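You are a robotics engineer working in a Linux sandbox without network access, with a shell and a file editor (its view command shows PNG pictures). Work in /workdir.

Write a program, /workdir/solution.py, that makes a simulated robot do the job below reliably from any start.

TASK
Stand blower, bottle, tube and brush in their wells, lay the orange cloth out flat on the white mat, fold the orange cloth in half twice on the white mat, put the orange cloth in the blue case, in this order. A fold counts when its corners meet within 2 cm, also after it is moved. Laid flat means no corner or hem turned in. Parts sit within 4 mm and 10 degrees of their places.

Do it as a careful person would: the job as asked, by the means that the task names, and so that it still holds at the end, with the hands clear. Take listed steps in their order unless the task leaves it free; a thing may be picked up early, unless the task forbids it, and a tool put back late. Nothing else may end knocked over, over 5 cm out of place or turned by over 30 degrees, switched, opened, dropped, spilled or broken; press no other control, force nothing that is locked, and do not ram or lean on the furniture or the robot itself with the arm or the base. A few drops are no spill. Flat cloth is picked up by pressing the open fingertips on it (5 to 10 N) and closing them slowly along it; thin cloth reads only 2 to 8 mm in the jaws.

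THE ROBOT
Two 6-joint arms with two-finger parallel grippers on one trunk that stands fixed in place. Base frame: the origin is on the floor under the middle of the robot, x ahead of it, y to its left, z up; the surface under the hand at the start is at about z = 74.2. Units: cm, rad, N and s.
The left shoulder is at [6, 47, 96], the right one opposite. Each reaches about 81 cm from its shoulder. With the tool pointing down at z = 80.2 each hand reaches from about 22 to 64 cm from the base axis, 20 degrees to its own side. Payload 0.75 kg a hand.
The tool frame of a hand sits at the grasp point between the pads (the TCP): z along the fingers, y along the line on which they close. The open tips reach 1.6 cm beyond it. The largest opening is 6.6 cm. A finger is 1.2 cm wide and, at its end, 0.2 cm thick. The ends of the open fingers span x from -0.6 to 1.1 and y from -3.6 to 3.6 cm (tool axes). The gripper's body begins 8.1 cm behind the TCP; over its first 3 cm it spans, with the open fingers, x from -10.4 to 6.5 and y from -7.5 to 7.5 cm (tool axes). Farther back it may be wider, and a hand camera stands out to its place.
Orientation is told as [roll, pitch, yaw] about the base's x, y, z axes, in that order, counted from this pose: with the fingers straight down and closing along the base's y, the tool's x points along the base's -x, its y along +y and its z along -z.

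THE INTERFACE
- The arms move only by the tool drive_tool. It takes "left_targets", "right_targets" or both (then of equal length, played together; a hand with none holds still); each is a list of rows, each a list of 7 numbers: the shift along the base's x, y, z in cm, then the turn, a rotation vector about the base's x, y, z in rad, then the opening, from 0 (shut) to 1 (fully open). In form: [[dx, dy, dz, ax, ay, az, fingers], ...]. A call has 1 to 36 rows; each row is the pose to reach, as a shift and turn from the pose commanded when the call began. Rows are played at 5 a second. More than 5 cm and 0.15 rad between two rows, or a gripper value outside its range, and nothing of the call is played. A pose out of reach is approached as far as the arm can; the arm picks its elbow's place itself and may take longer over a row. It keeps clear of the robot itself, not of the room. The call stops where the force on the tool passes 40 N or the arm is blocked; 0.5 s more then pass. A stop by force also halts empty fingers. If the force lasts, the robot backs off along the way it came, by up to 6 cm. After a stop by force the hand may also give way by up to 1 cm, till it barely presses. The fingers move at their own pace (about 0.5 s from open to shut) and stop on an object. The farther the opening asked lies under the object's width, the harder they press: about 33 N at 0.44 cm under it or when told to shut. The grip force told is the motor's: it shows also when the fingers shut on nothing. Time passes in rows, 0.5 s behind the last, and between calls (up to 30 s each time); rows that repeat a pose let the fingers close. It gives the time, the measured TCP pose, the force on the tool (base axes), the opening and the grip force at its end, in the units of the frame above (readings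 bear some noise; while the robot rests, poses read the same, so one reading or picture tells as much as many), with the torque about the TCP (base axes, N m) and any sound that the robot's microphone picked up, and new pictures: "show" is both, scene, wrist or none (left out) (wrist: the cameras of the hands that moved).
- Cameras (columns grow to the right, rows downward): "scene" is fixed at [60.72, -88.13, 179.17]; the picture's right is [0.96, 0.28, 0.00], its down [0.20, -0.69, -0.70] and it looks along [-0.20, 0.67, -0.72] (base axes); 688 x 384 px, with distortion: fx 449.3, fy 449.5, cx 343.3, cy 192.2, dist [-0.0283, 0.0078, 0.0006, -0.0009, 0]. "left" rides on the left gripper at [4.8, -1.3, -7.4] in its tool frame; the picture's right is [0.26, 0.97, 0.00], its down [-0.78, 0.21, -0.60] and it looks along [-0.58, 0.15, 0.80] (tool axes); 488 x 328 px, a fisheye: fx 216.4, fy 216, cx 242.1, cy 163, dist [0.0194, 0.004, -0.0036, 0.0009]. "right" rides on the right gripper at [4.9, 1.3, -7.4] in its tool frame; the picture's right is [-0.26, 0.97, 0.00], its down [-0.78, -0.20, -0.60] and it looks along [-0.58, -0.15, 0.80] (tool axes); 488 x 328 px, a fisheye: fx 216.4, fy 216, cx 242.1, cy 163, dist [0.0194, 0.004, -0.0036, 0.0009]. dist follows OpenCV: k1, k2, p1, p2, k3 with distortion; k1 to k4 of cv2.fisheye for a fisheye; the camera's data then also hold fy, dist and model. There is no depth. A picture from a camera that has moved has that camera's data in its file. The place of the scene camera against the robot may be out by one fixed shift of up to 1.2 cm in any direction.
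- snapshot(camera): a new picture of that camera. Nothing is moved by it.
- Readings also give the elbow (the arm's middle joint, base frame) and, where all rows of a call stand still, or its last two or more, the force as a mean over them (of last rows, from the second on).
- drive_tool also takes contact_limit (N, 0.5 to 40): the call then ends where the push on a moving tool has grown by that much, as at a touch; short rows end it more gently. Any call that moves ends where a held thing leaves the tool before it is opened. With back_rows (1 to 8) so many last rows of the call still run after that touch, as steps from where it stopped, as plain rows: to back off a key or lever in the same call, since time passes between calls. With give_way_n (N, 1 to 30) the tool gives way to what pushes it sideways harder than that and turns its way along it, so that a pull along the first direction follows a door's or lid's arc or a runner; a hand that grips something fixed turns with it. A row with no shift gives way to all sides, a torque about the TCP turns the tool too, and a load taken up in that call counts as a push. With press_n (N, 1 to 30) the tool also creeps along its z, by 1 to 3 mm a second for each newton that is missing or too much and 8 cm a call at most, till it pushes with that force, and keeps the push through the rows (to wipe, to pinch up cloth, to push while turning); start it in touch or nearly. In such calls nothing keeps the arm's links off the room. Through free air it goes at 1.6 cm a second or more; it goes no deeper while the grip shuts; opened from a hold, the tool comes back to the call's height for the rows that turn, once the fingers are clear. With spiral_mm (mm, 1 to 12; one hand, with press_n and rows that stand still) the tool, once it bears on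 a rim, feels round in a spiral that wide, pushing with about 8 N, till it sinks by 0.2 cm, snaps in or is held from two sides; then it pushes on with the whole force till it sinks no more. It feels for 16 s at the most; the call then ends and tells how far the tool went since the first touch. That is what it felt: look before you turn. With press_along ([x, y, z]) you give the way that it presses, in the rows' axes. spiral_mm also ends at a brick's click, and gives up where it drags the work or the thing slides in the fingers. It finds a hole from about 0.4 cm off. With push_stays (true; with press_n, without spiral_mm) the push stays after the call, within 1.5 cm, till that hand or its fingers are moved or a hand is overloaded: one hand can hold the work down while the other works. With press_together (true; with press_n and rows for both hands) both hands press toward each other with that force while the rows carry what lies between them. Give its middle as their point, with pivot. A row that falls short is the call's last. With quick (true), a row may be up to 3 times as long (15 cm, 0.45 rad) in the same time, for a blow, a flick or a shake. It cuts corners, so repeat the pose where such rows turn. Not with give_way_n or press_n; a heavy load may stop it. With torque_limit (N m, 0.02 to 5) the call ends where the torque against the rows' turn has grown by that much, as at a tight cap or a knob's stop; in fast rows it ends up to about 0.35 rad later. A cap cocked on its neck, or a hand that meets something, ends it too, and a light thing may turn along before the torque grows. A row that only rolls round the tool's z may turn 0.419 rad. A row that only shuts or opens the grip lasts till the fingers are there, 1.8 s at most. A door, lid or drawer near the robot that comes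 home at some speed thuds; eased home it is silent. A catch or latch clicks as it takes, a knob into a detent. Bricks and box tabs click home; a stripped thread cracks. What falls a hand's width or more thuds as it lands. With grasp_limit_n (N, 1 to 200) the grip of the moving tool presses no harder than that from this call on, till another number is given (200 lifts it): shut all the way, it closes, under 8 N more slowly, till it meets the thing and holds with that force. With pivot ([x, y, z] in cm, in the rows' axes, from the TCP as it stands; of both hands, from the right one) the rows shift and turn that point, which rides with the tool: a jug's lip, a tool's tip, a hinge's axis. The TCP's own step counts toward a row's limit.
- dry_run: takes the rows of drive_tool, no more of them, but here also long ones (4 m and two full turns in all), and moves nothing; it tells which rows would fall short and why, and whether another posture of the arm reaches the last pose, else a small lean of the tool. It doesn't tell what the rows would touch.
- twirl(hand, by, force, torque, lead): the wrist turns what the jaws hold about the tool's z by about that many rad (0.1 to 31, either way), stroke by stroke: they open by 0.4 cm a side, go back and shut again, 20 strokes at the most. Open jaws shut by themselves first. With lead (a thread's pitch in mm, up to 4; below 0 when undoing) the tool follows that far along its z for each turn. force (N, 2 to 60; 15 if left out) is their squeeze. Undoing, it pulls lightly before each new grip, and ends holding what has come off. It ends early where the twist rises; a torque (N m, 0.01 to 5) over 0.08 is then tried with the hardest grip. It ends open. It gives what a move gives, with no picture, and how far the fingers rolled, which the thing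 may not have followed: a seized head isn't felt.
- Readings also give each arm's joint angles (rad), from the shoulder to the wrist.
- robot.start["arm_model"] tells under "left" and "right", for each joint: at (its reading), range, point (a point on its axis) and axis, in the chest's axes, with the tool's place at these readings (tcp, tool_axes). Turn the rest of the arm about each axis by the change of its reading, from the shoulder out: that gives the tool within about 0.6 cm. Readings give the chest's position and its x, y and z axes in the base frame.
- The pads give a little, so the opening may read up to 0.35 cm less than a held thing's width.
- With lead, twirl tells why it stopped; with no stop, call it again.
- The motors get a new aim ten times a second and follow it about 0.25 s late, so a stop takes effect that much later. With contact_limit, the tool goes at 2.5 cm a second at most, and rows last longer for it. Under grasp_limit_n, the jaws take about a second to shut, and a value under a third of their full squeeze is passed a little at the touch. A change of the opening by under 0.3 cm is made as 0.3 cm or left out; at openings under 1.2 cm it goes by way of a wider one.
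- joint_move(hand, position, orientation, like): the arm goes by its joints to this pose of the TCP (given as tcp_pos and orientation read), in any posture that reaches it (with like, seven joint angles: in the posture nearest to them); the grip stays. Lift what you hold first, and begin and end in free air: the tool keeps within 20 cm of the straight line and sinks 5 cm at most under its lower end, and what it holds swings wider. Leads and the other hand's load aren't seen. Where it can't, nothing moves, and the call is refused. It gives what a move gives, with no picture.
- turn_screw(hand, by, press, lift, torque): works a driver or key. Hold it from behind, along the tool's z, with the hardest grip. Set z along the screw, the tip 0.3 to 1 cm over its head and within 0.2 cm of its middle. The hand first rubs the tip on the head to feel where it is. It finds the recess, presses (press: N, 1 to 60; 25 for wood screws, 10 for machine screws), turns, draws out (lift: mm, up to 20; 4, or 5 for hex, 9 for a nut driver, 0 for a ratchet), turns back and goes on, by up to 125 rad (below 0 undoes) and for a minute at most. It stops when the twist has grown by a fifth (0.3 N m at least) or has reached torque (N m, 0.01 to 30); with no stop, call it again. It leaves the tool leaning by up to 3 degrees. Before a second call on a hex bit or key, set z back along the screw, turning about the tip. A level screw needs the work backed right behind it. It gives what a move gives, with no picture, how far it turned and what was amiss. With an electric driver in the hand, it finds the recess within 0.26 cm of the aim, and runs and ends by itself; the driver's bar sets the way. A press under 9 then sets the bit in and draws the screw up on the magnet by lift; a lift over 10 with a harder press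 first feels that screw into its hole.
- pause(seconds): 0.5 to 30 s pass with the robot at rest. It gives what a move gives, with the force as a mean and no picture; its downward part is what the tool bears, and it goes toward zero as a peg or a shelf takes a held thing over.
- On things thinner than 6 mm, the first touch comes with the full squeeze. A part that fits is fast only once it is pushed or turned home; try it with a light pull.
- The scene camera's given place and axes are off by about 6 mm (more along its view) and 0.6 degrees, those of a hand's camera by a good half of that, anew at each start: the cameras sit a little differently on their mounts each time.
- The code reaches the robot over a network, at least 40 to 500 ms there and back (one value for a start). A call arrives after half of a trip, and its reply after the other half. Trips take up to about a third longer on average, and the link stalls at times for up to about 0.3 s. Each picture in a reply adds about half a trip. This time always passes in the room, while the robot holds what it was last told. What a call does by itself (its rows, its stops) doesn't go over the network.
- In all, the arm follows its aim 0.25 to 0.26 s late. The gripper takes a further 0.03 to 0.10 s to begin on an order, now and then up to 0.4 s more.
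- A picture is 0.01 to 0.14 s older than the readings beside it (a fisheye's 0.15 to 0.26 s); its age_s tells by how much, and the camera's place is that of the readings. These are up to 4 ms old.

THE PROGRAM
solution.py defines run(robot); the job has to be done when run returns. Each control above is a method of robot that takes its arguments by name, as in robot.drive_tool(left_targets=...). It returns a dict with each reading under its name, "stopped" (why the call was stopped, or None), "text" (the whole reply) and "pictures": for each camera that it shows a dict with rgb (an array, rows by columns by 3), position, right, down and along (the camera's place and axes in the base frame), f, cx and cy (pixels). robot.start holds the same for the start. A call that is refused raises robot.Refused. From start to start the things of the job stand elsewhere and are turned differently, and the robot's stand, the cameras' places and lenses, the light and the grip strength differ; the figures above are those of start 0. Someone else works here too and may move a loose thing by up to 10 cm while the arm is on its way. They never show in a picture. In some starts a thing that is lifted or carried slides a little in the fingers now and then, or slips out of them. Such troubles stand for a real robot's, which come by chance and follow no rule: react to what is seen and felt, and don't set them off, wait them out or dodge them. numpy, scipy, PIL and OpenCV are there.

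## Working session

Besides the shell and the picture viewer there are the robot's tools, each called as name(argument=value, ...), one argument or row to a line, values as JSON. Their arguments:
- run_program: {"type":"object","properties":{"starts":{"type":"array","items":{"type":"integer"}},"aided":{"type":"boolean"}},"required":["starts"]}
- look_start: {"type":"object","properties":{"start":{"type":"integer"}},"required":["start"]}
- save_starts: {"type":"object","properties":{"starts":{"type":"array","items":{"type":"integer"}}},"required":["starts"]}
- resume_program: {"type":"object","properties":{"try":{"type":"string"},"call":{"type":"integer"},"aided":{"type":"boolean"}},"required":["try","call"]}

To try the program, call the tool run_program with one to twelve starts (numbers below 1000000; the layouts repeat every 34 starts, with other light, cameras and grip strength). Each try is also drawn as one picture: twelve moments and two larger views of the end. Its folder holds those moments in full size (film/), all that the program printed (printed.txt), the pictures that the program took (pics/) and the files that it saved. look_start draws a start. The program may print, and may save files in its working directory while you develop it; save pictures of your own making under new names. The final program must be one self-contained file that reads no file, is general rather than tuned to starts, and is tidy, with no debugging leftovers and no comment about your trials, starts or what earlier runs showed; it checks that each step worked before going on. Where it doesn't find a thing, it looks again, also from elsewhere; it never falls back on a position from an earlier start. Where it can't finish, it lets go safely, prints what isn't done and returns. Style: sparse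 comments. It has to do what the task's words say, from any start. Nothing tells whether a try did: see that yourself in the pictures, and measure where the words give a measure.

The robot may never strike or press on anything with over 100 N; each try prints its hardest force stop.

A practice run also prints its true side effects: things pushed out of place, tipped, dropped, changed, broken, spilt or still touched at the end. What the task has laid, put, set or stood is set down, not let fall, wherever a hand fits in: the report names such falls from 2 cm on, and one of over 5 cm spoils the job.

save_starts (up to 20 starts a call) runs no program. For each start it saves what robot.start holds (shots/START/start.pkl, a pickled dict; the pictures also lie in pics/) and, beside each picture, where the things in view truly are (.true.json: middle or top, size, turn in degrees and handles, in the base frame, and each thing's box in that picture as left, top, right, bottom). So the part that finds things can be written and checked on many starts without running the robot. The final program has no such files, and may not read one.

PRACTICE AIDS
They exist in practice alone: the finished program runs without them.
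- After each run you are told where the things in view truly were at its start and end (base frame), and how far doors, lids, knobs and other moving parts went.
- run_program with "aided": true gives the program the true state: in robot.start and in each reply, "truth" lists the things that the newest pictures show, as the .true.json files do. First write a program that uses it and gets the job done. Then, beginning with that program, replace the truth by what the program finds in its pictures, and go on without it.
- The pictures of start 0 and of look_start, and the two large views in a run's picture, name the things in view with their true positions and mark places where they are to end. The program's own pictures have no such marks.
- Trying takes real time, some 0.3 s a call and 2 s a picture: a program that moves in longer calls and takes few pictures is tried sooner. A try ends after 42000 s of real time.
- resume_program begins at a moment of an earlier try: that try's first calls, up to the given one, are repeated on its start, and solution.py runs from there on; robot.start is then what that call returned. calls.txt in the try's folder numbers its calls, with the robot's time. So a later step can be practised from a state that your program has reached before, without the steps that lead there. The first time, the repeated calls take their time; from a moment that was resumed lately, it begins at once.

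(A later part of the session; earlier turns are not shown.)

resume_program(
  try="045_start3",
  call=388,
  aided=true,
)

```text
start 3: the program ran to its end; ended at 782 s after 67 calls; force stops 0; side effects: none; picture: runs/098_start3/film.png
truly, at the start (base frame, cm): black air blower middle [65.7, 27.0, 79.4], turned -166.0 degrees; white spray bottle middle [56.9, 35.1, 79.1], turned 154.0 degrees; yellow swab tube middle [44.6, 55.5, 78.2], turned 93.0 degrees; red keyboard brush middle [54.5, 29.1, 78.6], turned -87.0 degrees; orange cloth middle [31.4, 35.8, 75.7], its own corners [[27.6, 35.3, 74.1], [34.2, 29.2, 74.1], [34.2, 30.2, 76.7], [34.9, 48.3, 74.2]], 24% lying open; white mat top [43.5, 6.0, 74.2], turned -90.0 degrees; blue case top [37.0, -27.5, 74.4], turned -90.0 degrees; blue case middle [40.2, -27.5, 75.5], turned -90.0 degrees
truly, at the end (base frame, cm): black air blower middle [51.3, -19.9, 79.8], turned 76.0 degrees; white spray bottle middle [51.5, -26.3, 79.5], turned 95.0 degrees; yellow swab tube middle [51.3, -31.6, 78.6], turned 29.0 degrees; red keyboard brush middle [51.4, -36.6, 79.0], turned -137.0 degrees; orange cloth middle [39.5, 1.6, 74.7], its own corners [[31.5, -4.1, 74.3], [32.7, -5.8, 74.8], [32.2, -5.1, 74.6], [31.2, -3.3, 74.5]], 28% lying open; white mat top [43.5, 6.0, 74.2], turned -90.0 degrees; blue case top [36.7, -28.0, 74.4], turned -90.0 degrees; blue case middle [40.0, -28.0, 75.5], turned -90.0 degrees
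FAILED TypeError("'NoneType' object is not subscriptable")
```

```bash
cd /workdir && python3 both.py | cut -c1-200
```

```text
runs/098_start3
SEEN 0 VARIANT {}
SEEN 0 666.5 area 852 True (1.0, 75.1) 0:0.91*3 1:0.74*0 2:0.76*1 3:0.76*2
  down [-0.03 -0.21  0.58 74.42 12.3 ] [ 0.25  0.06 -0.5  74.28  9.4 ]
  closing None [(0.25, 16.8), (0.23, 17.1)]
  pinched mid [46.09  5.83] 0:(13.0 -15.1 0.2) 1:(12.9 14.5 0.4) 2:(-13.1 15.0 0.4) 3:(-12.8 -14.5 0.1) pairs [29.6  26.   29.5  25.81 39.84 38.75] [(0.25, 17.1), (0.23, 17.4)] top 76.2
  hang mid [26.22  9.36] 0:(0.5 -14.8 2.7) 1:(0.4 14.4 4.1) 2:(-1.1 14.8 4.1) 3:(0.3 -14.4 3.4) pairs [29.23  1.55 29.24  0.83 29.68 28.81] [(0.25, 17.0), (0.23, 17.1)] top 93.0
  down mid [34.32  8.61] 0:(0.8 -15.1 0.1) 1:(-0.3 14.7 0.1) 2:(-0.9 15.1 0.4) 3:(0.5 -14.5 0.1) pairs [29.82  0.78 29.63  0.67 30.25 29.21] [(0.25, 17.1), (0.23, 16.7)] top 77.1
SEEN 1 698.6 area 433 True (0.5, 75.7) 0:0.75*3 1:0.81 2:0.79 3:0.87*1
CALL [18]
half     0:(1.0 -0.2 0.1) 1:(0.7 29.6 0.1) 2:(0.2 29.9 0.4) 3:(0.8 0.5 0.1) max 30.0 [6.55, 6.6] R (8.3 -0.6 24.0) L (9.6 30.8 24.5) top 75.7
[33.92 -6.31 74.2 ] [48.58 -5.48 74.2 ]
  down [ 0.4  -0.13 -1.9  74.81  6.8 ]
  down [-0.11 -0.12 -1.19 74.9   7.2 ]
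  closing None [(0.33, 5.3)]
  pinched mid [34.57  7.86] 0:(1.0 -14.9 0.1) 1:(-0.7 14.5 0.1) 2:(-1.2 14.7 0.4) 3:(0.8 -14.3 0.1) pairs [29.45  0.62 29.07  0.63 29.68 28.84] [(0.33, 5.4)] top 76.1
pinched  0:(1.6 -0.8 0.1) 1:(0.7 28.7 0.1) 2:(0.2 28.9 0.4) 3:(1.5 -0.2 0.1) max 29.7 [0.33, 6.6] R (-4.1 -31.4 26.9) L (13.1 1.9 0.7) top 76.1
lifted   0:(1.5 -0.8 0.1) 1:(0.7 28.8 0.1) 2:(0.2 28.9 0.4) 3:(1.4 -0.2 0.1) max 29.7 [0.2, 6.6] R (-4.1 -31.4 26.9) L (11.1 2.2 4.2) top 79.6
corner [ 1.76 -0.46]
in       0:(2.6 -0.9 0.1) 1:(0.7 28.8 0.1) 2:(0.2 28.9 0.4) 3:(2.4 -0.3 0.1) max 29.9 [0.2, 6.6] R (8.0 3.7 2.1) L (11.1 2.2 4.2) top 79.6
rolled   0:(1.9 -0.9 0.1) 1:(0.9 28.8 0.1) 2:(0.4 28.9 0.5) 3:(1.9 -0.3 0.3) max 29.8 [0.2, 6.6] R (7.7 4.5 2.9) L (12.8 1.4 3.0) top 78.5
trace    0:(1.1 -0.7 0.8) 1:(0.9 28.8 0.1) 2:(0.4 28.9 0.5) 3:(1.0 -0.2 0.6) max 29.5 [0.2, 6.6] R (3.4 3.5 2.5) L (12.8 1.3 3.1) top 78.5
shut     0:(1.1 -0.2 3.1) 1:(1.0 28.7 0.1) 2:(0.5 28.9 0.5) 3:(0.8 0.2 2.9) max 29.1 [0.2, 0.25] R (3.0 1.9 1.7) L (12.8 1.3 3.1) top 78.5
hang     0:(1.3 -6.6 32.8) 1:(1.0 -6.1 3.4) 2:(0.1 -4.4 3.3) 3:(1.0 -6.4 32.5) max 29.6 [0.2, 0.25] R (3.2 -5.4 30.6) L (13.1 -5.4 30.8) top 107.0
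laid     0:(1.2 15.5 15.6) 1:(-0.7 0.5 1.0) 2:(-1.4 1.0 0.2) 3:(0.9 15.8 15.4) max 21.3 [0.2, 0.25] R (3.1 17.0 13.7) L (12.9 16.7 13.5) top 89.8
goal [-0.54  0.43]
over     0:(-0.9 7.1 9.6) 1:(-0.8 1.0 0.8) 2:(-1.5 1.6 0.1) 3:(-1.2 7.4 9.4) max 11.0 [0.2, 0.25] R (1.0 8.7 7.8) L (11.1 9.3 8.0) top 83.9
goal [-0.83  1.46]
over     0:(-1.2 4.0 5.6) 1:(-0.8 1.0 0.8) 2:(-1.5 1.6 0.1) 3:(-1.6 4.3 5.4) max 6.0 [0.2, 0.25] R (0.5 6.0 4.1) L (11.0 6.1 4.0) top 79.9
goal [-1.03  1.69]
over     0:(-1.2 2.5 2.9) 1:(-0.7 0.7 0.6) 2:(-1.2 1.2 0.5) 3:(-1.6 2.8 2.7) max 3.1 [0.2, 0.25] R (0.7 4.4 1.4) L (10.4 4.3 1.4) top 77.1
landed   0:(-1.2 2.5 2.9) 1:(-0.7 0.7 0.6) 2:(-1.2 1.2 0.5) 3:(-1.6 2.8 2.7) max 3.1 [0.2, 0.25] R (0.7 4.4 1.4) L (10.6 4.1 0.8) top 77.1
open     0:(-1.5 2.4 2.3) 1:(-0.7 0.5 0.6) 2:(-1.3 1.2 0.2) 3:(-2.0 3.1 1.9) max 3.2 [0.2, 2.0] R (0.5 4.9 1.4) L (10.6 4.1 0.8) top 76.8
free     0:(-1.8 2.1 0.1) 1:(-0.7 0.5 0.5) 2:(-1.2 1.1 0.4) 3:(-2.2 2.8 0.3) max 2.8 [0.2, 2.0] R (0.5 0.9 8.5) L (10.6 4.1 0.8) top 76.6
A free   0:(-2.5 2.3 0.1) 1:(-1.3 0.6 0.6) 2:(-1.8 1.3 0.4) 3:(-2.8 3.1 0.3) max 2.9 [3.75, 2.0] R (0.5 0.9 8.5) L (12.1 4.0 5.8) top 76.6
SEEN 2 777.9 area 227 True (0.28, 76.6) 0:0.04*1 1:0.87 2:0.16 3:0.72
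   sides [16.24 14.4  15.45 14.76] [1.6  0.27 0.88 0.45] 0.64 pairs [2.14 0.88 2.06 0.88 1.26 2.93] own [[31.5, -4.1, 74.3], [32.7, -5.8, 74.8], [32.2, -5.1, 74.6], [31.2, -3.3, 74.5]] open 0.28 top 7
[40.25  7.1  74.2 ] False
FAILED 782.1 t call last):
  File "solution.py", line 2385, in record
    try: body(c)
         ~~~~^^^
  File "solution.py", line 2699, in body
    if V.get('stow',1): stow2(c,o); show(c)
                        ~~~~~^^^^^
  File "solution.py", line 2686, in stow2
    c.hover({arm:g}); c.pinch({arm:g},press=5,squeeze=200,thickness=.25); relu(c,' pinch',u); wide(c,'stow',arm)
    ~~~~~~~^^^^^^^^^
  File "solution.py", line 1667, in hover
    goals = {arm: (grip.pose[0] + 10 * UP, grip.pose[1]) for arm, grip in grips.items()}
                   ~~~~~~~~~^^^
TypeError: 'NoneType' object is not subscriptable
```

View /workdir/v/a.png

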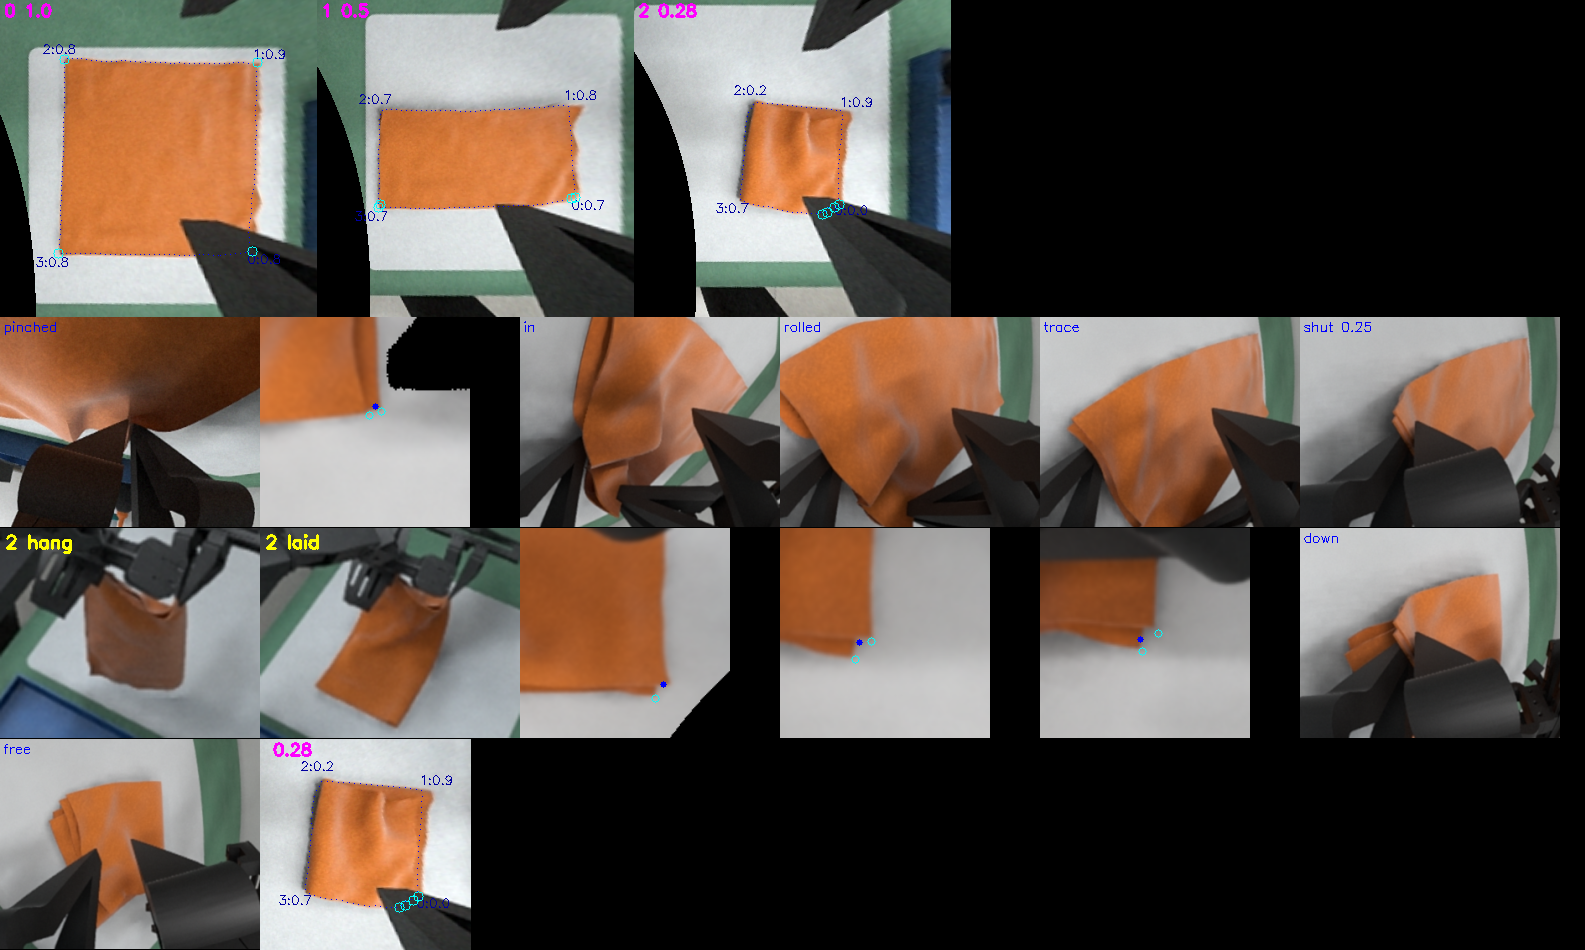

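```bash
cd /workdir && cat > t11.py <<'EOF'
from lib import *
import sys
c=restore(Job,None,'/workdir/runs/029_start3/packed'); ims=[]
for run in sys.argv[1:]:
    S=load(f'runs/{run}/shots')
    for v in S:
        p,R=v.tool
        if v.opening>.6 or ((v.p-p)@R)[1]<0: continue
        t={x['name']:x for x in v.truth}; 
        m=t.get('white mat'); off=c.mat.centre-m['top'] if m else off
        o=np.array(t['orange cloth']['own_corners'])+off
        print(run,((o[[0,3]]-p)@R-TIP).ravel())
        im=cv2.resize(v.rgb[70:230,130:290],None,fx=2.4,fy=2.4,interpolation=cv2.INTER_CUBIC)
        for x in (0.5,1,2,3):
            for b in (0,1,2,3,4):
                u=(v.project(p+R@(TIP+[x,0,-b]))+.5-[130,70])*2.4; cv2.circle(im,tuple(map(int,u)),2,(0,255,255),-1)
        for q in o[[0,3]]: u=(v.project(q)+.5-[130,70])*2.4; cv2.circle(im,tuple(map(int,u)),4,(0,0,255),1)
        ims.append(im)
sheet(ims,'v/a.png',4)
EOF
python3 t11.py 097_start3 098_start3
```

```text
097_start3 [-1.55 -0.25 -3.27 -0.96 -0.11 -2.97]
097_start3 [-1.54 -0.27 -3.17 -1.05 -0.15 -2.91]
097_start3 [-1.55 -0.34 -3.2  -0.94 -0.19 -2.89]
097_start3 [-1.63 -0.31 -3.19 -1.03 -0.22 -2.97]
097_start3 [-1.59 -0.3  -3.22 -1.   -0.16 -2.93]
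098_start3 [ 1.9  -0.32 -2.48  2.19 -0.25 -2.12]
098_start3 [ 1.88 -0.37 -2.41  2.18 -0.29 -2.13]
098_start3 [ 1.79 -0.35 -2.45  2.19 -0.21 -2.11]
098_start3 [ 1.83 -0.3  -2.43  2.22 -0.22 -2.07]
098_start3 [ 1.84 -0.28 -2.47  2.24 -0.2  -2.11]
```

View /workdir/v/a.png

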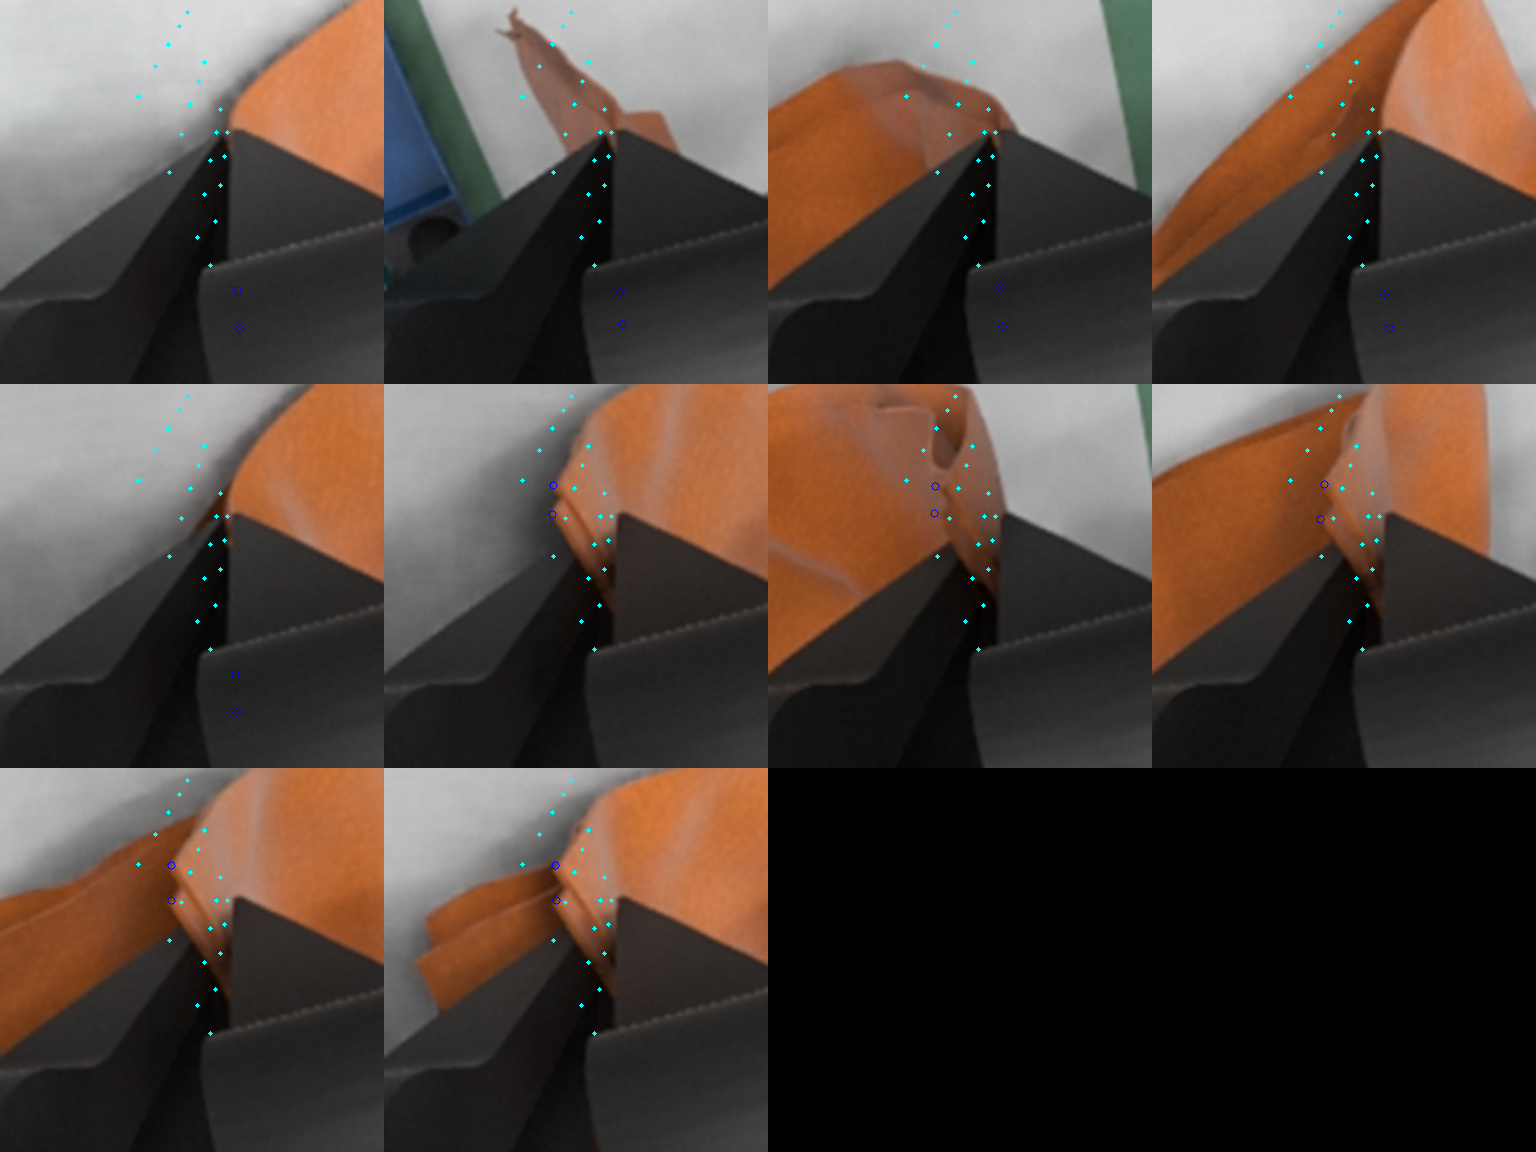

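```bash
cd /workdir && cp -r src src_bak9 && cat > src/g_fold.py <<'EOF'


# ---------------------------------------------------------------- folding the cloth and putting it away

SCOOP = 0.8  # the right hand's lean while its lower finger is under the cloth


def on_lower_finger(point, R, opening):
    return point - R @ (TIP - [0, opening / 2, 0]), R


class Edge:
    """The right edge of the folded cloth, from the loose corners to the closed one, with the left hand's grip there."""

    def __init__(self, outline):
        self.loose, self.closed = outline.quad()[:2]
        self.along = unit(self.closed - self.loose)
        self.inward = np.cross(UP, self.along)
        self.grip = self.pinched = None

    def grips(self, flap):
        """The inner finger holds the layers down while the outer one rolls the fold up against it."""
        width = flap + 1.3
        for skew in (0, 0.15, 0.3, 0.45):
            out = heading(bearing(self.along) + skew)
            point = self.closed - flap * self.along + 1.5 * self.inward + width / 2 * out
            yield Grip(point, bearing(out), width, -width / 2 * out, 0.7 * np.cross(out, UP), -0.03)

    def under(self, along, inward, z, roll=0.0, opening=FULL_OPEN):
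        point = self.loose + along * self.along + inward * self.inward + z * UP
        return on_lower_finger(point, attitude(bearing(self.inward), SCOOP, roll - np.pi / 2), opening)


class Folder(Spreader):
    def first_fold(self, outline):
        """The cloth is hung from its middle line and laid down, which lines the halves up by itself."""
        near_right, far_right, far_left, near_left = outline.quad()
        middles = (near_left + far_left) / 2, (near_right + far_right) / 2
        across, way = unit(middles[0] - middles[1]), self.mat.R[:, 0]
        grips = {arm: Grip(middle - 2 * arm.side * across, bearing(across) - arm.side * np.pi / 2, 4.0) for arm, middle in zip(self.arms, middles)}
        if not all(self.can_take(arm, grip) for arm, grip in grips.items()):
            raise OutOfReach("the cloth's sides are out of reach")
        self.hover(grips)
        self.pinch(grips)
        self.cloth_at = self.mat.point(self.hem_line() + 7.3, 3.3)
        first, end = (self.left.tip + self.right.tip) / 2, self.cloth_at + 6 * way
        offsets = {arm: 0.98 * at_height(arm.tip - first, 0.0) for arm in grips}
        turn = wrap(bearing(way) + np.pi / 2 - bearing(across))

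        def along(*places, **options):
            self.draw({arm: [(at_height(point, MAT_Z + z) + rot(UP * share * turn) @ offsets[arm], grip.closing + share * turn)
                             for point, z, share in places] for arm, grip in grips.items()}, step=1.5, **options)

        along((first, 17, 0), (end - 20 * way, 17, 1), rest=4)
        along(*[(end - back * way, z, 1) for back, z in ((18.4, 14), (14, 11), (4, 4), (0, 1.1))])
        self.release(dict.fromkeys(grips, 4 * way))

    def hem_line(self):
        """Where on the mat the hems are to lie: within the left hand's reach, and with room for the right one beside the wells."""
        return np.clip(32 - self.mat.centre[0], -18, -10.5)

    def corner_near(self, point, outward, half):
        """The outermost point of the cloth on the mat near this place, as the right hand sees it."""
        view, grid = self.look(self.right), Grid(point, half, 0.08)
        cloth = grid.xy[ndimage.binary_opening(warmth(grid.draw(view, view.colours(), MAT_Z + 0.15)) > WARM, iterations=2)]
        if len(cloth) < 100:
            raise Lost("the cloth's corner is not in sight")
        reach = cloth @ outward[:2]
        corner = at_height(cloth[reach > reach.max() - 0.3].mean(0), MAT_Z) + 0.3 * outward
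        corner_note(self, view, grid, corner)  #D
        return corner

    def held_corner(self):
        """How far the corners stand out beside the right hand's fingertips, and lie back from them."""
        view = self.look(self.right)
        p, R = view.tool
        in_jaws = view.placed((view.p - p - R @ TIP) @ R[:, [2, 0, 1]], R[:, [2, 0, 1]].T @ view.R)
        column, row = in_jaws.project(np.zeros(3))
        rows, columns = np.nonzero(ndimage.binary_opening(warmth(view.colours()) > WARM))
        near = (rows > row - 28) & (rows < row + 45) & (columns > column - 110)
        outermost = near & (columns < np.min(columns[near], initial=999) + 4)
        if not outermost.any():
            return np.zeros(2)
        ahead, beside, _ = in_jaws.on_plane([columns[outermost].mean() - 2, rows[outermost].mean()], -0.27)
        return np.array([beside, -ahead])

    def slip_out(self, back, rise=0.0):
        """The right hand opens with its lower finger at rest, and draws that out from under the cloth."""
        arm = self.right
        tip, R = arm.tip, arm.pose[1]
        self.follow({arm: [on_lower_finger(tip - 0.2 * gap * UP, R, gap) for gap in (0.7, 1.4, 2.0)]}, {arm: 2 / FULL_OPEN}, grasp_limit_n=200)
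        self.go(arm, *[(arm.pose[0] + 3.2 * back + z * UP, R) for z in (rise, 7)], step=1)

    def take_edge(self, edge, flap, inset, is_held):
        """The left hand lifts the closed corner; the right one goes under all layers there, runs along the edge and shuts."""
        left, right = self.arms
        edge.grip = next((grip for grip in edge.grips(flap) if self.can_take(left, grip)), None)
        entry = [edge.under(9, 0, 1, 0.8), edge.under(6.5, 2, 0.3), edge.under(inset, 2, 0.3)]
        if not edge.grip or min(hand_gap(pose, FULL_OPEN, np.r_[self.obstacles(), self.case.spheres()]) for pose in entry) < -1:
            raise OutOfReach("the cloth's edge is out of reach")
        self.hover({left: edge.grip})
        self.pinch({left: edge.grip}, press=5, squeeze=200)
        edge.pinched, (p, R) = left.tip, left.pose
        tell(self, "pinched"); wide(self, "pinched", left)  #D
        for lift in (4.5, 6, 3.5):
            self.go(left, (p + lift * (UP - 0.2 * edge.along), R), step=1)
            self.go(right, edge.under(2, -6, 12), edge.under(2, -2, 4), grip=1.0, rest=3)
            edge.loose = self.corner_near(edge.loose + edge.along, -unit(edge.along + edge.inward), 5)
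            gate = (left.tip - edge.loose) @ edge.along - 1
            self.go(right, edge.under(gate, -1.5, 3, 0.8))
            self.go(right, edge.under(gate, 0, 1, 0.8), edge.under(gate, 2.5, 0.3, 0.8), edge.under(gate - 2.5, 2.3, 0.3), step=0.8)
            tell(self, "in"); wide(self, "in", right)  #D
            self.go(left, (p + 2 * UP + 0.5 * edge.along, R), step=1)
            self.go(right, edge.under(inset, 2, 0.3), step=0.6)
            self.follow({right: [edge.under(inset, 2, 1.5 - 1.2 * share, 0, share * FULL_OPEN) for share in np.linspace(1, 0, 9)[1:]]},
                        {right: 0.0}, rest=4, grasp_limit_n=200)
            tell(self, "shut"); wide(self, f"shut {right.opening}", right)  #D
            if left.opening > 0.07 and is_held():
                return
            self.slip_out(-edge.inward)
        self.go(left, (p + 0.5 * UP, R), step=1)
        self.unpinch({left: edge.grip})
        raise Lost("not all layers came between the fingers")

    def second_fold(self, outline):
        """The half is hung by its right end; the other end is laid down, and the held one brought back on to it."""
        left, right = self.arms
        edge, (u, v), held = Edge(outline), self.mat.R.T[:2], np.zeros(2)

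        def is_held():
            held[:] = self.held_corner()
            log("  held", held, held_truly(self))  #D
            return right.opening > 0.07 and 0.9 < held[0] < 3.2 and 1.2 < held[1] < 3.8

        def carry(*places, **options):
            """Places are the right fingertips' point and how far both hands are turned up with the hanging cloth."""
            closing = edge.grip.closing - bearing(edge.along) + self.mat.yaw
            self.move({left: [left.hand(point + span * u, closing, (0.7 + up) * heading(closing - np.pi / 2)) for point, up in places],
                       right: [right.hand(point, bearing(v), (SCOOP - up) * v) for point, up in places]}, rest=3, **options)
            if min(left.opening, right.opening) < 0.04:
                raise Lost("the cloth has slipped")

        self.take_edge(edge, 2.4, 1.7, is_held)
        span = (edge.pinched - right.tip) @ edge.along + 0.3
        start = self.mat.point(self.hem_line() + 3, max(-17, -12 - self.mat.centre[1]))
        self.cloth_at = start + 5 * u + 13 * v
        carry((at_height(right.tip, MAT_Z + 7), 0.2), (start + 31 * UP, 0.4), step=1.5)
        tell(self, "hang"); snap(self, "hang")  #D
        carry(*[(start + way * v + z * UP, 0.4) for way, z in ((1.6, 28), (6, 25), (16, 18), (22, 13.5))], step=1.5)
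        tell(self, "laid"); snap(self, "laid")  #D
        goal = start + 6 * v - 3 * u
        for short, z, up in ((6, 8, 0.2), (2, 4, 0), (0, 1.3, 0)):
            goal = self.corner_near(goal, -unit(u + v), 4 + short / 2)
            carry((goal + (held[0] + 0.4) * u + (0.85 * held[1] + 0.2 + short) * v + z * UP, up), step=1)
        tell(self, "down"); wide(self, "down", right)  #D
        self.land([left], 3)
        self.slip_out(-v)
        tell(self, "free")  #D
        self.unpinch({left: edge.grip})
        tell(self, "FOLDED"); wide(self, "free", right)  #D

    def in_case(self, outline):
        return np.abs(self.case.local(outline.points)[:, :2]).max() < Case.HALF

    def stow(self, outline):
        """The quarter is drawn in over the wall by its open edge, which keeps the layers as they lie."""
        arm, edge = self.right, Edge(outline)
        self.take_edge(edge, 3.2, 6.0, lambda: arm.opening > 0.27)
        self.go(self.left, (self.left.pose[0] + edge.pinched - self.left.tip + 0.5 * UP, self.left.pose[1]), step=1)
        self.unpinch({self.left: edge.grip})
        self.park(self.left)
        tell(self, "alone")  #D
        rough = Case.guess(self.scene(), self.mat)
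        log("  case off", rough and rough.place - self.case.place)  #D
        if rough and norm(rough.centre - self.case.centre) > 2:
            self.place_case(rough)
        self.cloth_at, back = self.case.point(0, 0, Case.FLOOR), self.case.R[:, 1]
        for places, lean in ((((-5, 5.5), (1, 5.5), (9, 4.5)), SCOOP), (((13, 3), (15.5, 1.8)), 0.55)):
            self.draw({arm: [(self.case.point(-1.5, Case.HALF - way, Case.FLOOR + z), bearing(back)) for way, z in places]},
                      step=1.2, leans={arm: lean * back})
            tell(self, "drawn"); snap(self, "drawn", arm)  #D
        self.slip_out(-back, 2.0)
        tell(self, "STOWED")  #D
EOF
python3 - <<'EOF'
import re
s=open('/workdir/src/e_outline.py').read()
s=s.replace("SIDE = 29.8\n","SIDE = 29.8\nWARM = 0.085\n").replace("warmth(rgb) > 0.085","warmth(rgb) > WARM")
open('/workdir/src/e_outline.py','w').write(s)
open('/workdir/dev.py','a').write('''def tell(c,tag):
    if not truth(c,'cloth'): return log(f'  {tag:8}',[a.opening for a in c.arms])
    o=c.mat.centre
    log(f'  {tag:8}',' '.join('%d:(%.1f %.1f %.1f)'%(i,*p) for i,p in enumerate(cc(c)-o)),'max',round(float(pairs(c).max()),1),[a.opening for a in c.arms],'R (%.1f %.1f %.1f)'%tuple(c.right.tip-o),'L (%.1f %.1f %.1f)'%tuple(c.left.tip-o),'top',truth(c,'cloth')['top_z'])
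def corner_note(c,view,grid,p):
    im=cv2.resize(np.nan_to_num(grid.draw(view,view.colours(),MAT_Z+.15)).clip(0,255).astype(np.uint8)[::-1,::-1],(210,210)); px=lambda q: tuple(int(x) for x in (210-grid.cell(q)*210/grid.shape[0])[::-1])
    cv2.circle(im,px(p),3,(0,0,255),-1); log('  corner',c.mat.local(p))
    for q in cc(c) if truth(c,'cloth') else []:
        if q[2]<MAT_Z+1: cv2.circle(im,px(q),4,(0,255,255),1)
    SNAPS.append(im)
def held_truly(c):
    if not truth(c,'cloth'): return ''
    o=cc(c); o=o[np.argsort(norm(o-c.right.tip))[:2]]; return ((o-c.right.tip)@c.right.pose[1]).ravel()
''')
open('/workdir/e54.py','w').write('''def run(robot):
    e=Exp(robot,'/workdir/runs/029_start3/packed'); V.update(popq()); log('SEEN 0 VARIANT',V)
    def show(c):
        o=seen(c,27); return o
    def body(c):
        c.cloth_at=c.mat.point(2,0); c.first_fold(c.see_cloth()); ol=c.see_cloth(32); tell(c,'half')
        c.second_fold(ol); c.stow(show(c)); show(c)
    record(e.c,robot,body)
''')
EOF
cat > t10.py <<'EOF'
from t5 import *
A,B=c.arms; u,v=np.eye(3)[:2]; back=c.case.R[:,1]
for way,z,l,w in ((-5,5.5,.8,0),(1,5.5,.8,0),(9,4.5,.8,0),(13,3,.55,0),(15.5,1.8,.55,0),(15.5,1.4,.55,2),(18.7,3.4,.55,2)):
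    R=B.hand(c.case.point(-1.5,Case.HALF-way,Case.FLOOR+z),bearing(back),l*back)[1]; p=on_lower_finger(c.case.point(-1.5,Case.HALF-way,Case.FLOOR+z),R,w)
    print(way,z,round(c.room(p),1),round(hand_gap(p,w,c.case.spheres()),1),round(hand_gap(p,w,c.obstacles()),1),B.inverse(*p))
class Q:
    def __init__(s,a): s.a=a
    def quad(s): return np.array([s.a,s.a+[14.6,.8,0]])
for m in MATS:
    at(m); y0=max(-17,-12-m[1])
    for name,y,flap,inset in (('half',-11.6,2.4,1.7),('quarter',y0+6,3.2,6)):
        e=Edge(Q(c.mat.point(c.hem_line(),y))); ok=[c.can_take(A,g) for g in e.grips(flap)]; en=[e.under(9,0,1,.8),e.under(6.5,2,.3),e.under(inset,2,.3),e.under(inset,2,1.5,0,0),e.under(2,-6,12)]
        print(m,name,np.array(ok,int),np.array([hand_gap(p,6.6,c.obstacles()) for p in en]),np.array([hand_gap(p,6.6,c.case.spheres()) for p in en[:3]]),np.array([B.inverse(*p)[4] for p in en]))
    s=c.mat.point(c.hem_line()+3,y0); out=[]
    for p,up in ((s+31*UP,.4),(s+22*v+13.5*UP,.4),(s+8*v+1.3*UP,0)):
        P={A:A.hand(p+10*u,0,-(.7+up)*v),B:B.hand(p,np.pi/2,(.8-up)*v)}; out+=[arms_gap(P),*[np.nan if (q:=a.inverse(*P[a])) is None else q[4] for a in P]]
    print('    ',np.array(out))
EOF
echo '[{}]' > queue.json; ./build.sh e54.py; python3 t10.py
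```

```text
-5 5.5 5.8 3.0 3.3 [ 0.6   0.5   2.04  1.41  0.68 -0.73]
1 5.5 5.8 2.6 3.7 [ 0.45  0.44  2.16  1.37  0.76 -0.84]
9 4.5 4.8 2.5 4.1 [ 0.21  0.43  2.25  1.28  0.85 -1.  ]
13 3 6.2 4.7 4.1 [ 0.22  0.37  2.25  0.96  0.7  -0.72]
15.5 1.8 5.0 2.9 4.1 [ 0.14  0.4   2.27  0.97  0.7  -0.81]
15.5 1.4 5.2 2.5 4.1 [ 0.17  0.4   2.26  0.97  0.7  -0.79]
18.7 3.4 8.7 2.4 4.7 [ 0.06  0.33  2.28  0.86  0.77 -0.77]
(38.5, 1) half [1 1 1 1] [0.93 0.35 3.2  3.14 4.78] [0.25 1.75 1.67] [0.67 0.64 0.6  0.64 0.76]
(38.5, 1) quarter [1 1 1 0] [0.81 3.18 3.18 0.74 5.99] [1.63 3.27 3.27] [0.63 0.6  0.6  0.62 0.7 ]
     [7.3  0.81 1.31 7.3  0.9  1.09 7.3  0.57 0.56]
(38.5, 6) half [1 1 1 0] [0.93 0.35 3.2  3.14 4.78] [0.25 1.75 1.67] [0.62 0.6  0.55 0.58 0.69]
(38.5, 6) quarter [1 1 1 0] [0.72 0.39 0.81 0.1  4.74] [-0.15  1.96  1.94] [0.62 0.6  0.59 0.61 0.68]
     [7.3  0.8  1.31 7.3  0.92 1.13 7.3  0.56 0.55]
(38.5, 11) half [1 1 1 0] [0.93 0.35 3.2  3.14 4.78] [0.25 1.75 1.67] [0.59 0.57 0.5  0.52 0.64]
(38.5, 11) quarter [1 1 1 0] [0.72 0.39 0.81 0.1  4.74] [-0.15  1.96  1.94] [0.58 0.57 0.56 0.57 0.64]
     [7.3  0.81 1.33 7.61 0.99 0.89 7.3  0.56 0.49]
(43.5, 1) half [1 1 1 1] [1.58 1.28 4.14 4.14 5.71] [0.27 1.76 1.68] [0.72 0.69 0.64 0.66 0.82]
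(43.5, 1) quarter [1 1 1 1] [1.46 3.21 3.21 1.52 6.03] [1.78 3.28 3.28] [0.68 0.66 0.65 0.67 0.76]
     [7.07 0.8  1.36 7.38 0.94 1.1  7.3  0.67 0.59]
(43.5, 6) half [1 1 1 1] [1.58 1.28 4.14 4.14 5.71] [0.27 1.76 1.68] [0.68 0.66 0.59 0.61 0.76]
(43.5, 6) quarter [1 1 1 1] [1.38 1.24 1.71 0.4  5.49] [-0.13  1.96  1.95] [0.67 0.65 0.65 0.66 0.75]
     [7.19 0.85 1.36 7.44 0.95 1.06 7.3  0.66 0.58]
(48.5, 1) half [1 1 1 1] [4.85 4.33 9.   9.   8.83] [0.25 1.77 1.68] [0.72 0.69 0.64 0.66 0.82]
(48.5, 1) quarter [1 1 1 1] [4.72 5.53 5.55 4.64 8.81] [1.69 3.29 3.27] [0.68 0.66 0.65 0.67 0.76]
     [7.07 0.8  1.36 7.38 0.94 1.1  7.3  0.67 0.59]
(53.5, 1) half [0 0 1 1] [5.83 5.83 9.   9.   9.  ] [0.25 1.77 1.71] [0.77 0.74 0.68 0.7  0.87]
(53.5, 1) quarter [1 1 1 1] [5.7  5.94 6.3  6.08 9.  ] [1.76 3.29 3.27] [0.73 0.72 0.71 0.72 0.82]
     [6.53 0.7  1.41 7.54 0.97 1.01 7.3  0.76 0.63]
```

resume_program(
  try="045_start3",
  call=388,
  aided=true,
)

```text
start 3: the program ran to its end; ended at 847 s after 101 calls; force stops 0; side effects: none; picture: runs/099_start3/film.png
truly, at the start (base frame, cm): black air blower middle [65.7, 27.0, 79.4], turned -166.0 degrees; white spray bottle middle [56.9, 35.1, 79.1], turned 154.0 degrees; yellow swab tube middle [44.6, 55.5, 78.2], turned 93.0 degrees; red keyboard brush middle [54.5, 29.1, 78.6], turned -87.0 degrees; orange cloth middle [31.4, 35.8, 75.7], its own corners [[27.6, 35.3, 74.1], [34.2, 29.2, 74.1], [34.2, 30.2, 76.7], [34.9, 48.3, 74.2]], 24% lying open; white mat top [43.5, 6.0, 74.2], turned -90.0 degrees; blue case top [37.0, -27.5, 74.4], turned -90.0 degrees; blue case middle [40.2, -27.5, 75.5], turned -90.0 degrees
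truly, at the end (base frame, cm): black air blower middle [51.2, -20.1, 79.8], turned 76.0 degrees; white spray bottle middle [51.4, -26.5, 79.5], turned 96.0 degrees; yellow swab tube middle [51.3, -31.8, 78.6], turned 30.0 degrees; red keyboard brush middle [51.5, -36.8, 79.0], turned -136.0 degrees; orange cloth middle [35.7, -27.0, 75.5], its own corners [[31.8, -35.8, 74.5], [31.3, -35.4, 74.5], [27.5, -32.8, 74.7], [31.5, -34.7, 75.0]], 25% lying open; white mat top [43.5, 6.0, 74.2], turned -90.0 degrees; blue case top [36.7, -28.3, 74.4], turned -90.0 degrees; blue case middle [40.0, -28.3, 75.5], turned -90.0 degrees
```

```bash
cd /workdir && python3 both.py | cut -c1-200
```

```text
runs/099_start3
SEEN 0 VARIANT {}
SEEN 0 666.5 area 853 True (1.0, 75.1) 0:0.89*3 1:0.66*0 2:0.78*1 3:0.54*2
  down [ 0.36 -0.21  0.96 74.35  9.3 ] [ 0.17  0.13 -0.47 74.42  8.9 ]
  down [-0.25 -0.05 -0.51 74.45  8.  ] [ 0.05  0.21 -0.24 74.34  7.  ]
  closing None [(0.25, 17.0), (0.23, 16.5)]
  pinched mid [46.14  5.81] 0:(12.8 -15.2 0.2) 1:(12.9 14.5 0.6) 2:(-13.0 15.1 0.4) 3:(-12.9 -14.3 0.1) pairs [29.7  25.91 29.5  25.72 39.87 38.67] [(0.25, 17.0), (0.23, 17.0)] top 76.0
SEEN 1 701.8 area 435 True (0.5, 75.7) 0:0.56*0 1:0.77 2:0.76 3:0.74*2
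  half     0:(-10.5 -12.4 0.1) 1:(-11.7 17.4 0.1) 2:(-11.4 18.3 0.4) 3:(-10.9 -11.1 0.2) max 30.7 [6.6, 6.6] R (-2.6 -12.4 24.1) L (-2.6 18.6 24.3) top 75.7
  down [ 0.11 -0.15 -1.94 74.79  5.4 ]
  closing None [(0.5, 7.9)]
  pinched mid [32.77  8.36] 0:(1.2 -15.3 0.1) 1:(-1.2 14.3 0.1) 2:(-0.9 15.1 0.5) 3:(0.8 -14.1 0.2) pairs [29.7   0.94 29.25  1.27 30.48 28.47] [(0.5, 7.9)] top 76.1
  pinched  0:(-9.4 -13.0 0.1) 1:(-11.8 16.6 0.1) 2:(-11.5 17.4 0.5) 3:(-9.8 -11.8 0.2) max 30.5 [0.5, 6.6] R (-12.6 -44.4 26.7) L (1.8 -10.0 0.6) top 76.1
  corner [ -9.41 -12.92]
  in       0:(-10.9 -12.3 0.1) 1:(-11.7 16.6 0.1) 2:(-11.4 17.4 0.5) 3:(-11.0 -11.0 0.2) max 29.7 [0.2, 6.6] R (-4.6 -7.5 2.7) L (0.4 -9.2 4.1) top 79.5
  shut     0:(-10.7 -12.6 2.5) 1:(-11.5 16.6 0.1) 2:(-11.2 17.4 0.5) 3:(-10.7 -11.7 2.1) max 30.1 [0.2, 0.25] R (-7.9 -10.6 1.9) L (1.6 -10.6 2.9) top 78.3
  held [2.74 3.01] [ 2.83 -0.46 -0.84  2.89 -0.79 -1.76]
  hang     0:(-11.0 -18.9 32.0) 1:(-8.2 -16.8 3.0) 2:(-8.3 -15.2 2.3) 3:(-11.1 -18.1 31.4) max 30.1 [0.2, 0.25] R (-8.3 -17.2 30.7) L (1.9 -17.2 30.9) top 106.7
  laid     0:(-11.1 3.3 14.7) 1:(-8.6 -12.6 0.8) 2:(-9.1 -12.3 0.3) 3:(-11.2 4.2 14.2) max 21.7 [0.2, 0.25] R (-8.3 5.1 13.9) L (1.4 5.0 13.6) top 89.6
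  corner [ -8.66 -12.63]
  corner [ -8.95 -12.27]
  corner [ -9.02 -12.14]
  down     0:(-8.6 -11.5 1.7) 1:(-8.9 -12.5 0.5) 2:(-9.3 -12.2 0.3) 3:(-8.7 -10.4 1.4) max 2.3 [0.2, 0.25] R (-6.0 -9.4 1.3) L (4.3 -9.4 1.3) top 76.8
  free     0:(-8.7 -11.9 0.5) 1:(-9.0 -12.5 0.3) 2:(-9.3 -12.2 0.2) 3:(-8.8 -10.6 0.8) max 2.0 [0.2, 1.98] R (-5.7 -11.9 8.4) L (4.4 -9.5 1.0) top 76.2
  FOLDED   0:(-9.1 -11.8 0.5) 1:(-9.4 -12.4 0.3) 2:(-9.7 -12.1 0.2) 3:(-9.1 -10.5 0.8) max 2.0 [3.75, 1.98] R (-5.7 -11.9 8.4) L (5.7 -9.5 5.6) top 76.7
SEEN 2 776.2 area 216 True (0.27, 76.7) 0:0.89*2 1:0.00 2:0.00 3:0.84 4:0.62
   sides [15.27 14.24 15.04 14.71] [0.3  1.56 0.18 0.27] 0.73 pairs [0.7  0.44 1.81 1.33 0.73 1.99] own [[34.4, -5.8, 74.7], [34.1, -6.4, 74.5], [33.8, -6.1, 74.4], [34.4, -4.5, 75.0]] open 0.27 top 7
  down [ 0.11 -0.26 -1.88 75.05  6.6 ]
  closing None [(0.8, 10.0)]
  pinched mid [35.17 -6.47] 0:(0.2 -0.1 0.5) 1:(-0.1 -0.7 0.3) 2:(-0.4 -0.4 0.2) 3:(0.2 1.1 0.8) pairs [0.7  0.44 1.72 1.24 0.73 1.89] [(0.8, 9.9)] top 77.0
  pinched  0:(-8.0 -12.6 0.5) 1:(-8.3 -13.2 0.3) 2:(-8.6 -12.9 0.2) 3:(-8.0 -11.4 0.8) max 1.9 [0.8, 6.4] R (-12.7 -43.7 26.4) L (3.6 -10.8 1.0) top 77.0
  corner [ -9.29 -12.61]
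  in       0:(-8.8 -12.1 0.6) 1:(-8.5 -12.7 0.8) 2:(-9.3 -12.4 0.5) 3:(-8.9 -10.7 0.8) max 2.0 [0.23, 6.4] R (-2.7 -7.4 2.8) L (2.1 -10.0 4.4) top 80.7
  shut     0:(-7.6 -13.9 2.4) 1:(-7.9 -13.4 0.9) 2:(-10.4 -12.6 0.5) 3:(-7.5 -13.2 2.5) max 3.6 [0.23, 0.35] R (-3.4 -10.5 1.5) L (3.3 -11.4 3.5) top 79.7
  alone    0:(-7.3 -14.1 2.5) 1:(-7.7 -13.6 1.2) 2:(-10.4 -12.7 0.6) 3:(-7.3 -13.4 2.6) max 3.9 [4.53, 0.35] R (-3.2 -10.6 1.5) L (-12.3 32.0 26.9) top 78.0
  case off [ 0.15 -0.98 -0.  ]
  drawn    0:(-12.2 -34.8 5.5) 1:(-13.1 -33.8 3.6) 2:(-15.8 -32.3 1.6) 3:(-12.2 -34.1 5.6) max 5.9 [4.53, 0.35] R (-8.3 -31.2 4.7) L (-12.3 32.0 26.9) top 81.0
  drawn    0:(-11.7 -41.3 3.8) 1:(-12.2 -41.3 1.4) 2:(-16.1 -38.9 0.4) 3:(-11.7 -40.6 3.6) max 6.1 [4.53, 0.35] R (-7.9 -38.0 1.9) L (-12.3 32.0 26.9) top 78.7
  STOWED   0:(-11.7 -41.8 0.3) 1:(-12.2 -41.4 0.3) 2:(-16.0 -38.8 0.5) 3:(-12.0 -40.7 0.8) max 5.2 [4.53, 2.0] R (-8.1 -40.4 9.0) L (-12.3 32.0 26.9) top 77.4
SEEN 3 846.5 area 225 True (0.25, 77.4) 0:0.73*2 1:0.09*0 2:0.00 3:0.86 4:0.76
   sides [13.21 16.3  16.69 14.29] [0.7  1.75 0.85 0.63] 1.16 pairs [0.64 4.61 4.44 1.24 5.25 0.88] own [[31.8, -35.8, 74.5], [31.3, -35.4, 74.5], [27.5, -32.8, 74.7], [31.5, -34.7, 75.0]] open 0.25 t
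```

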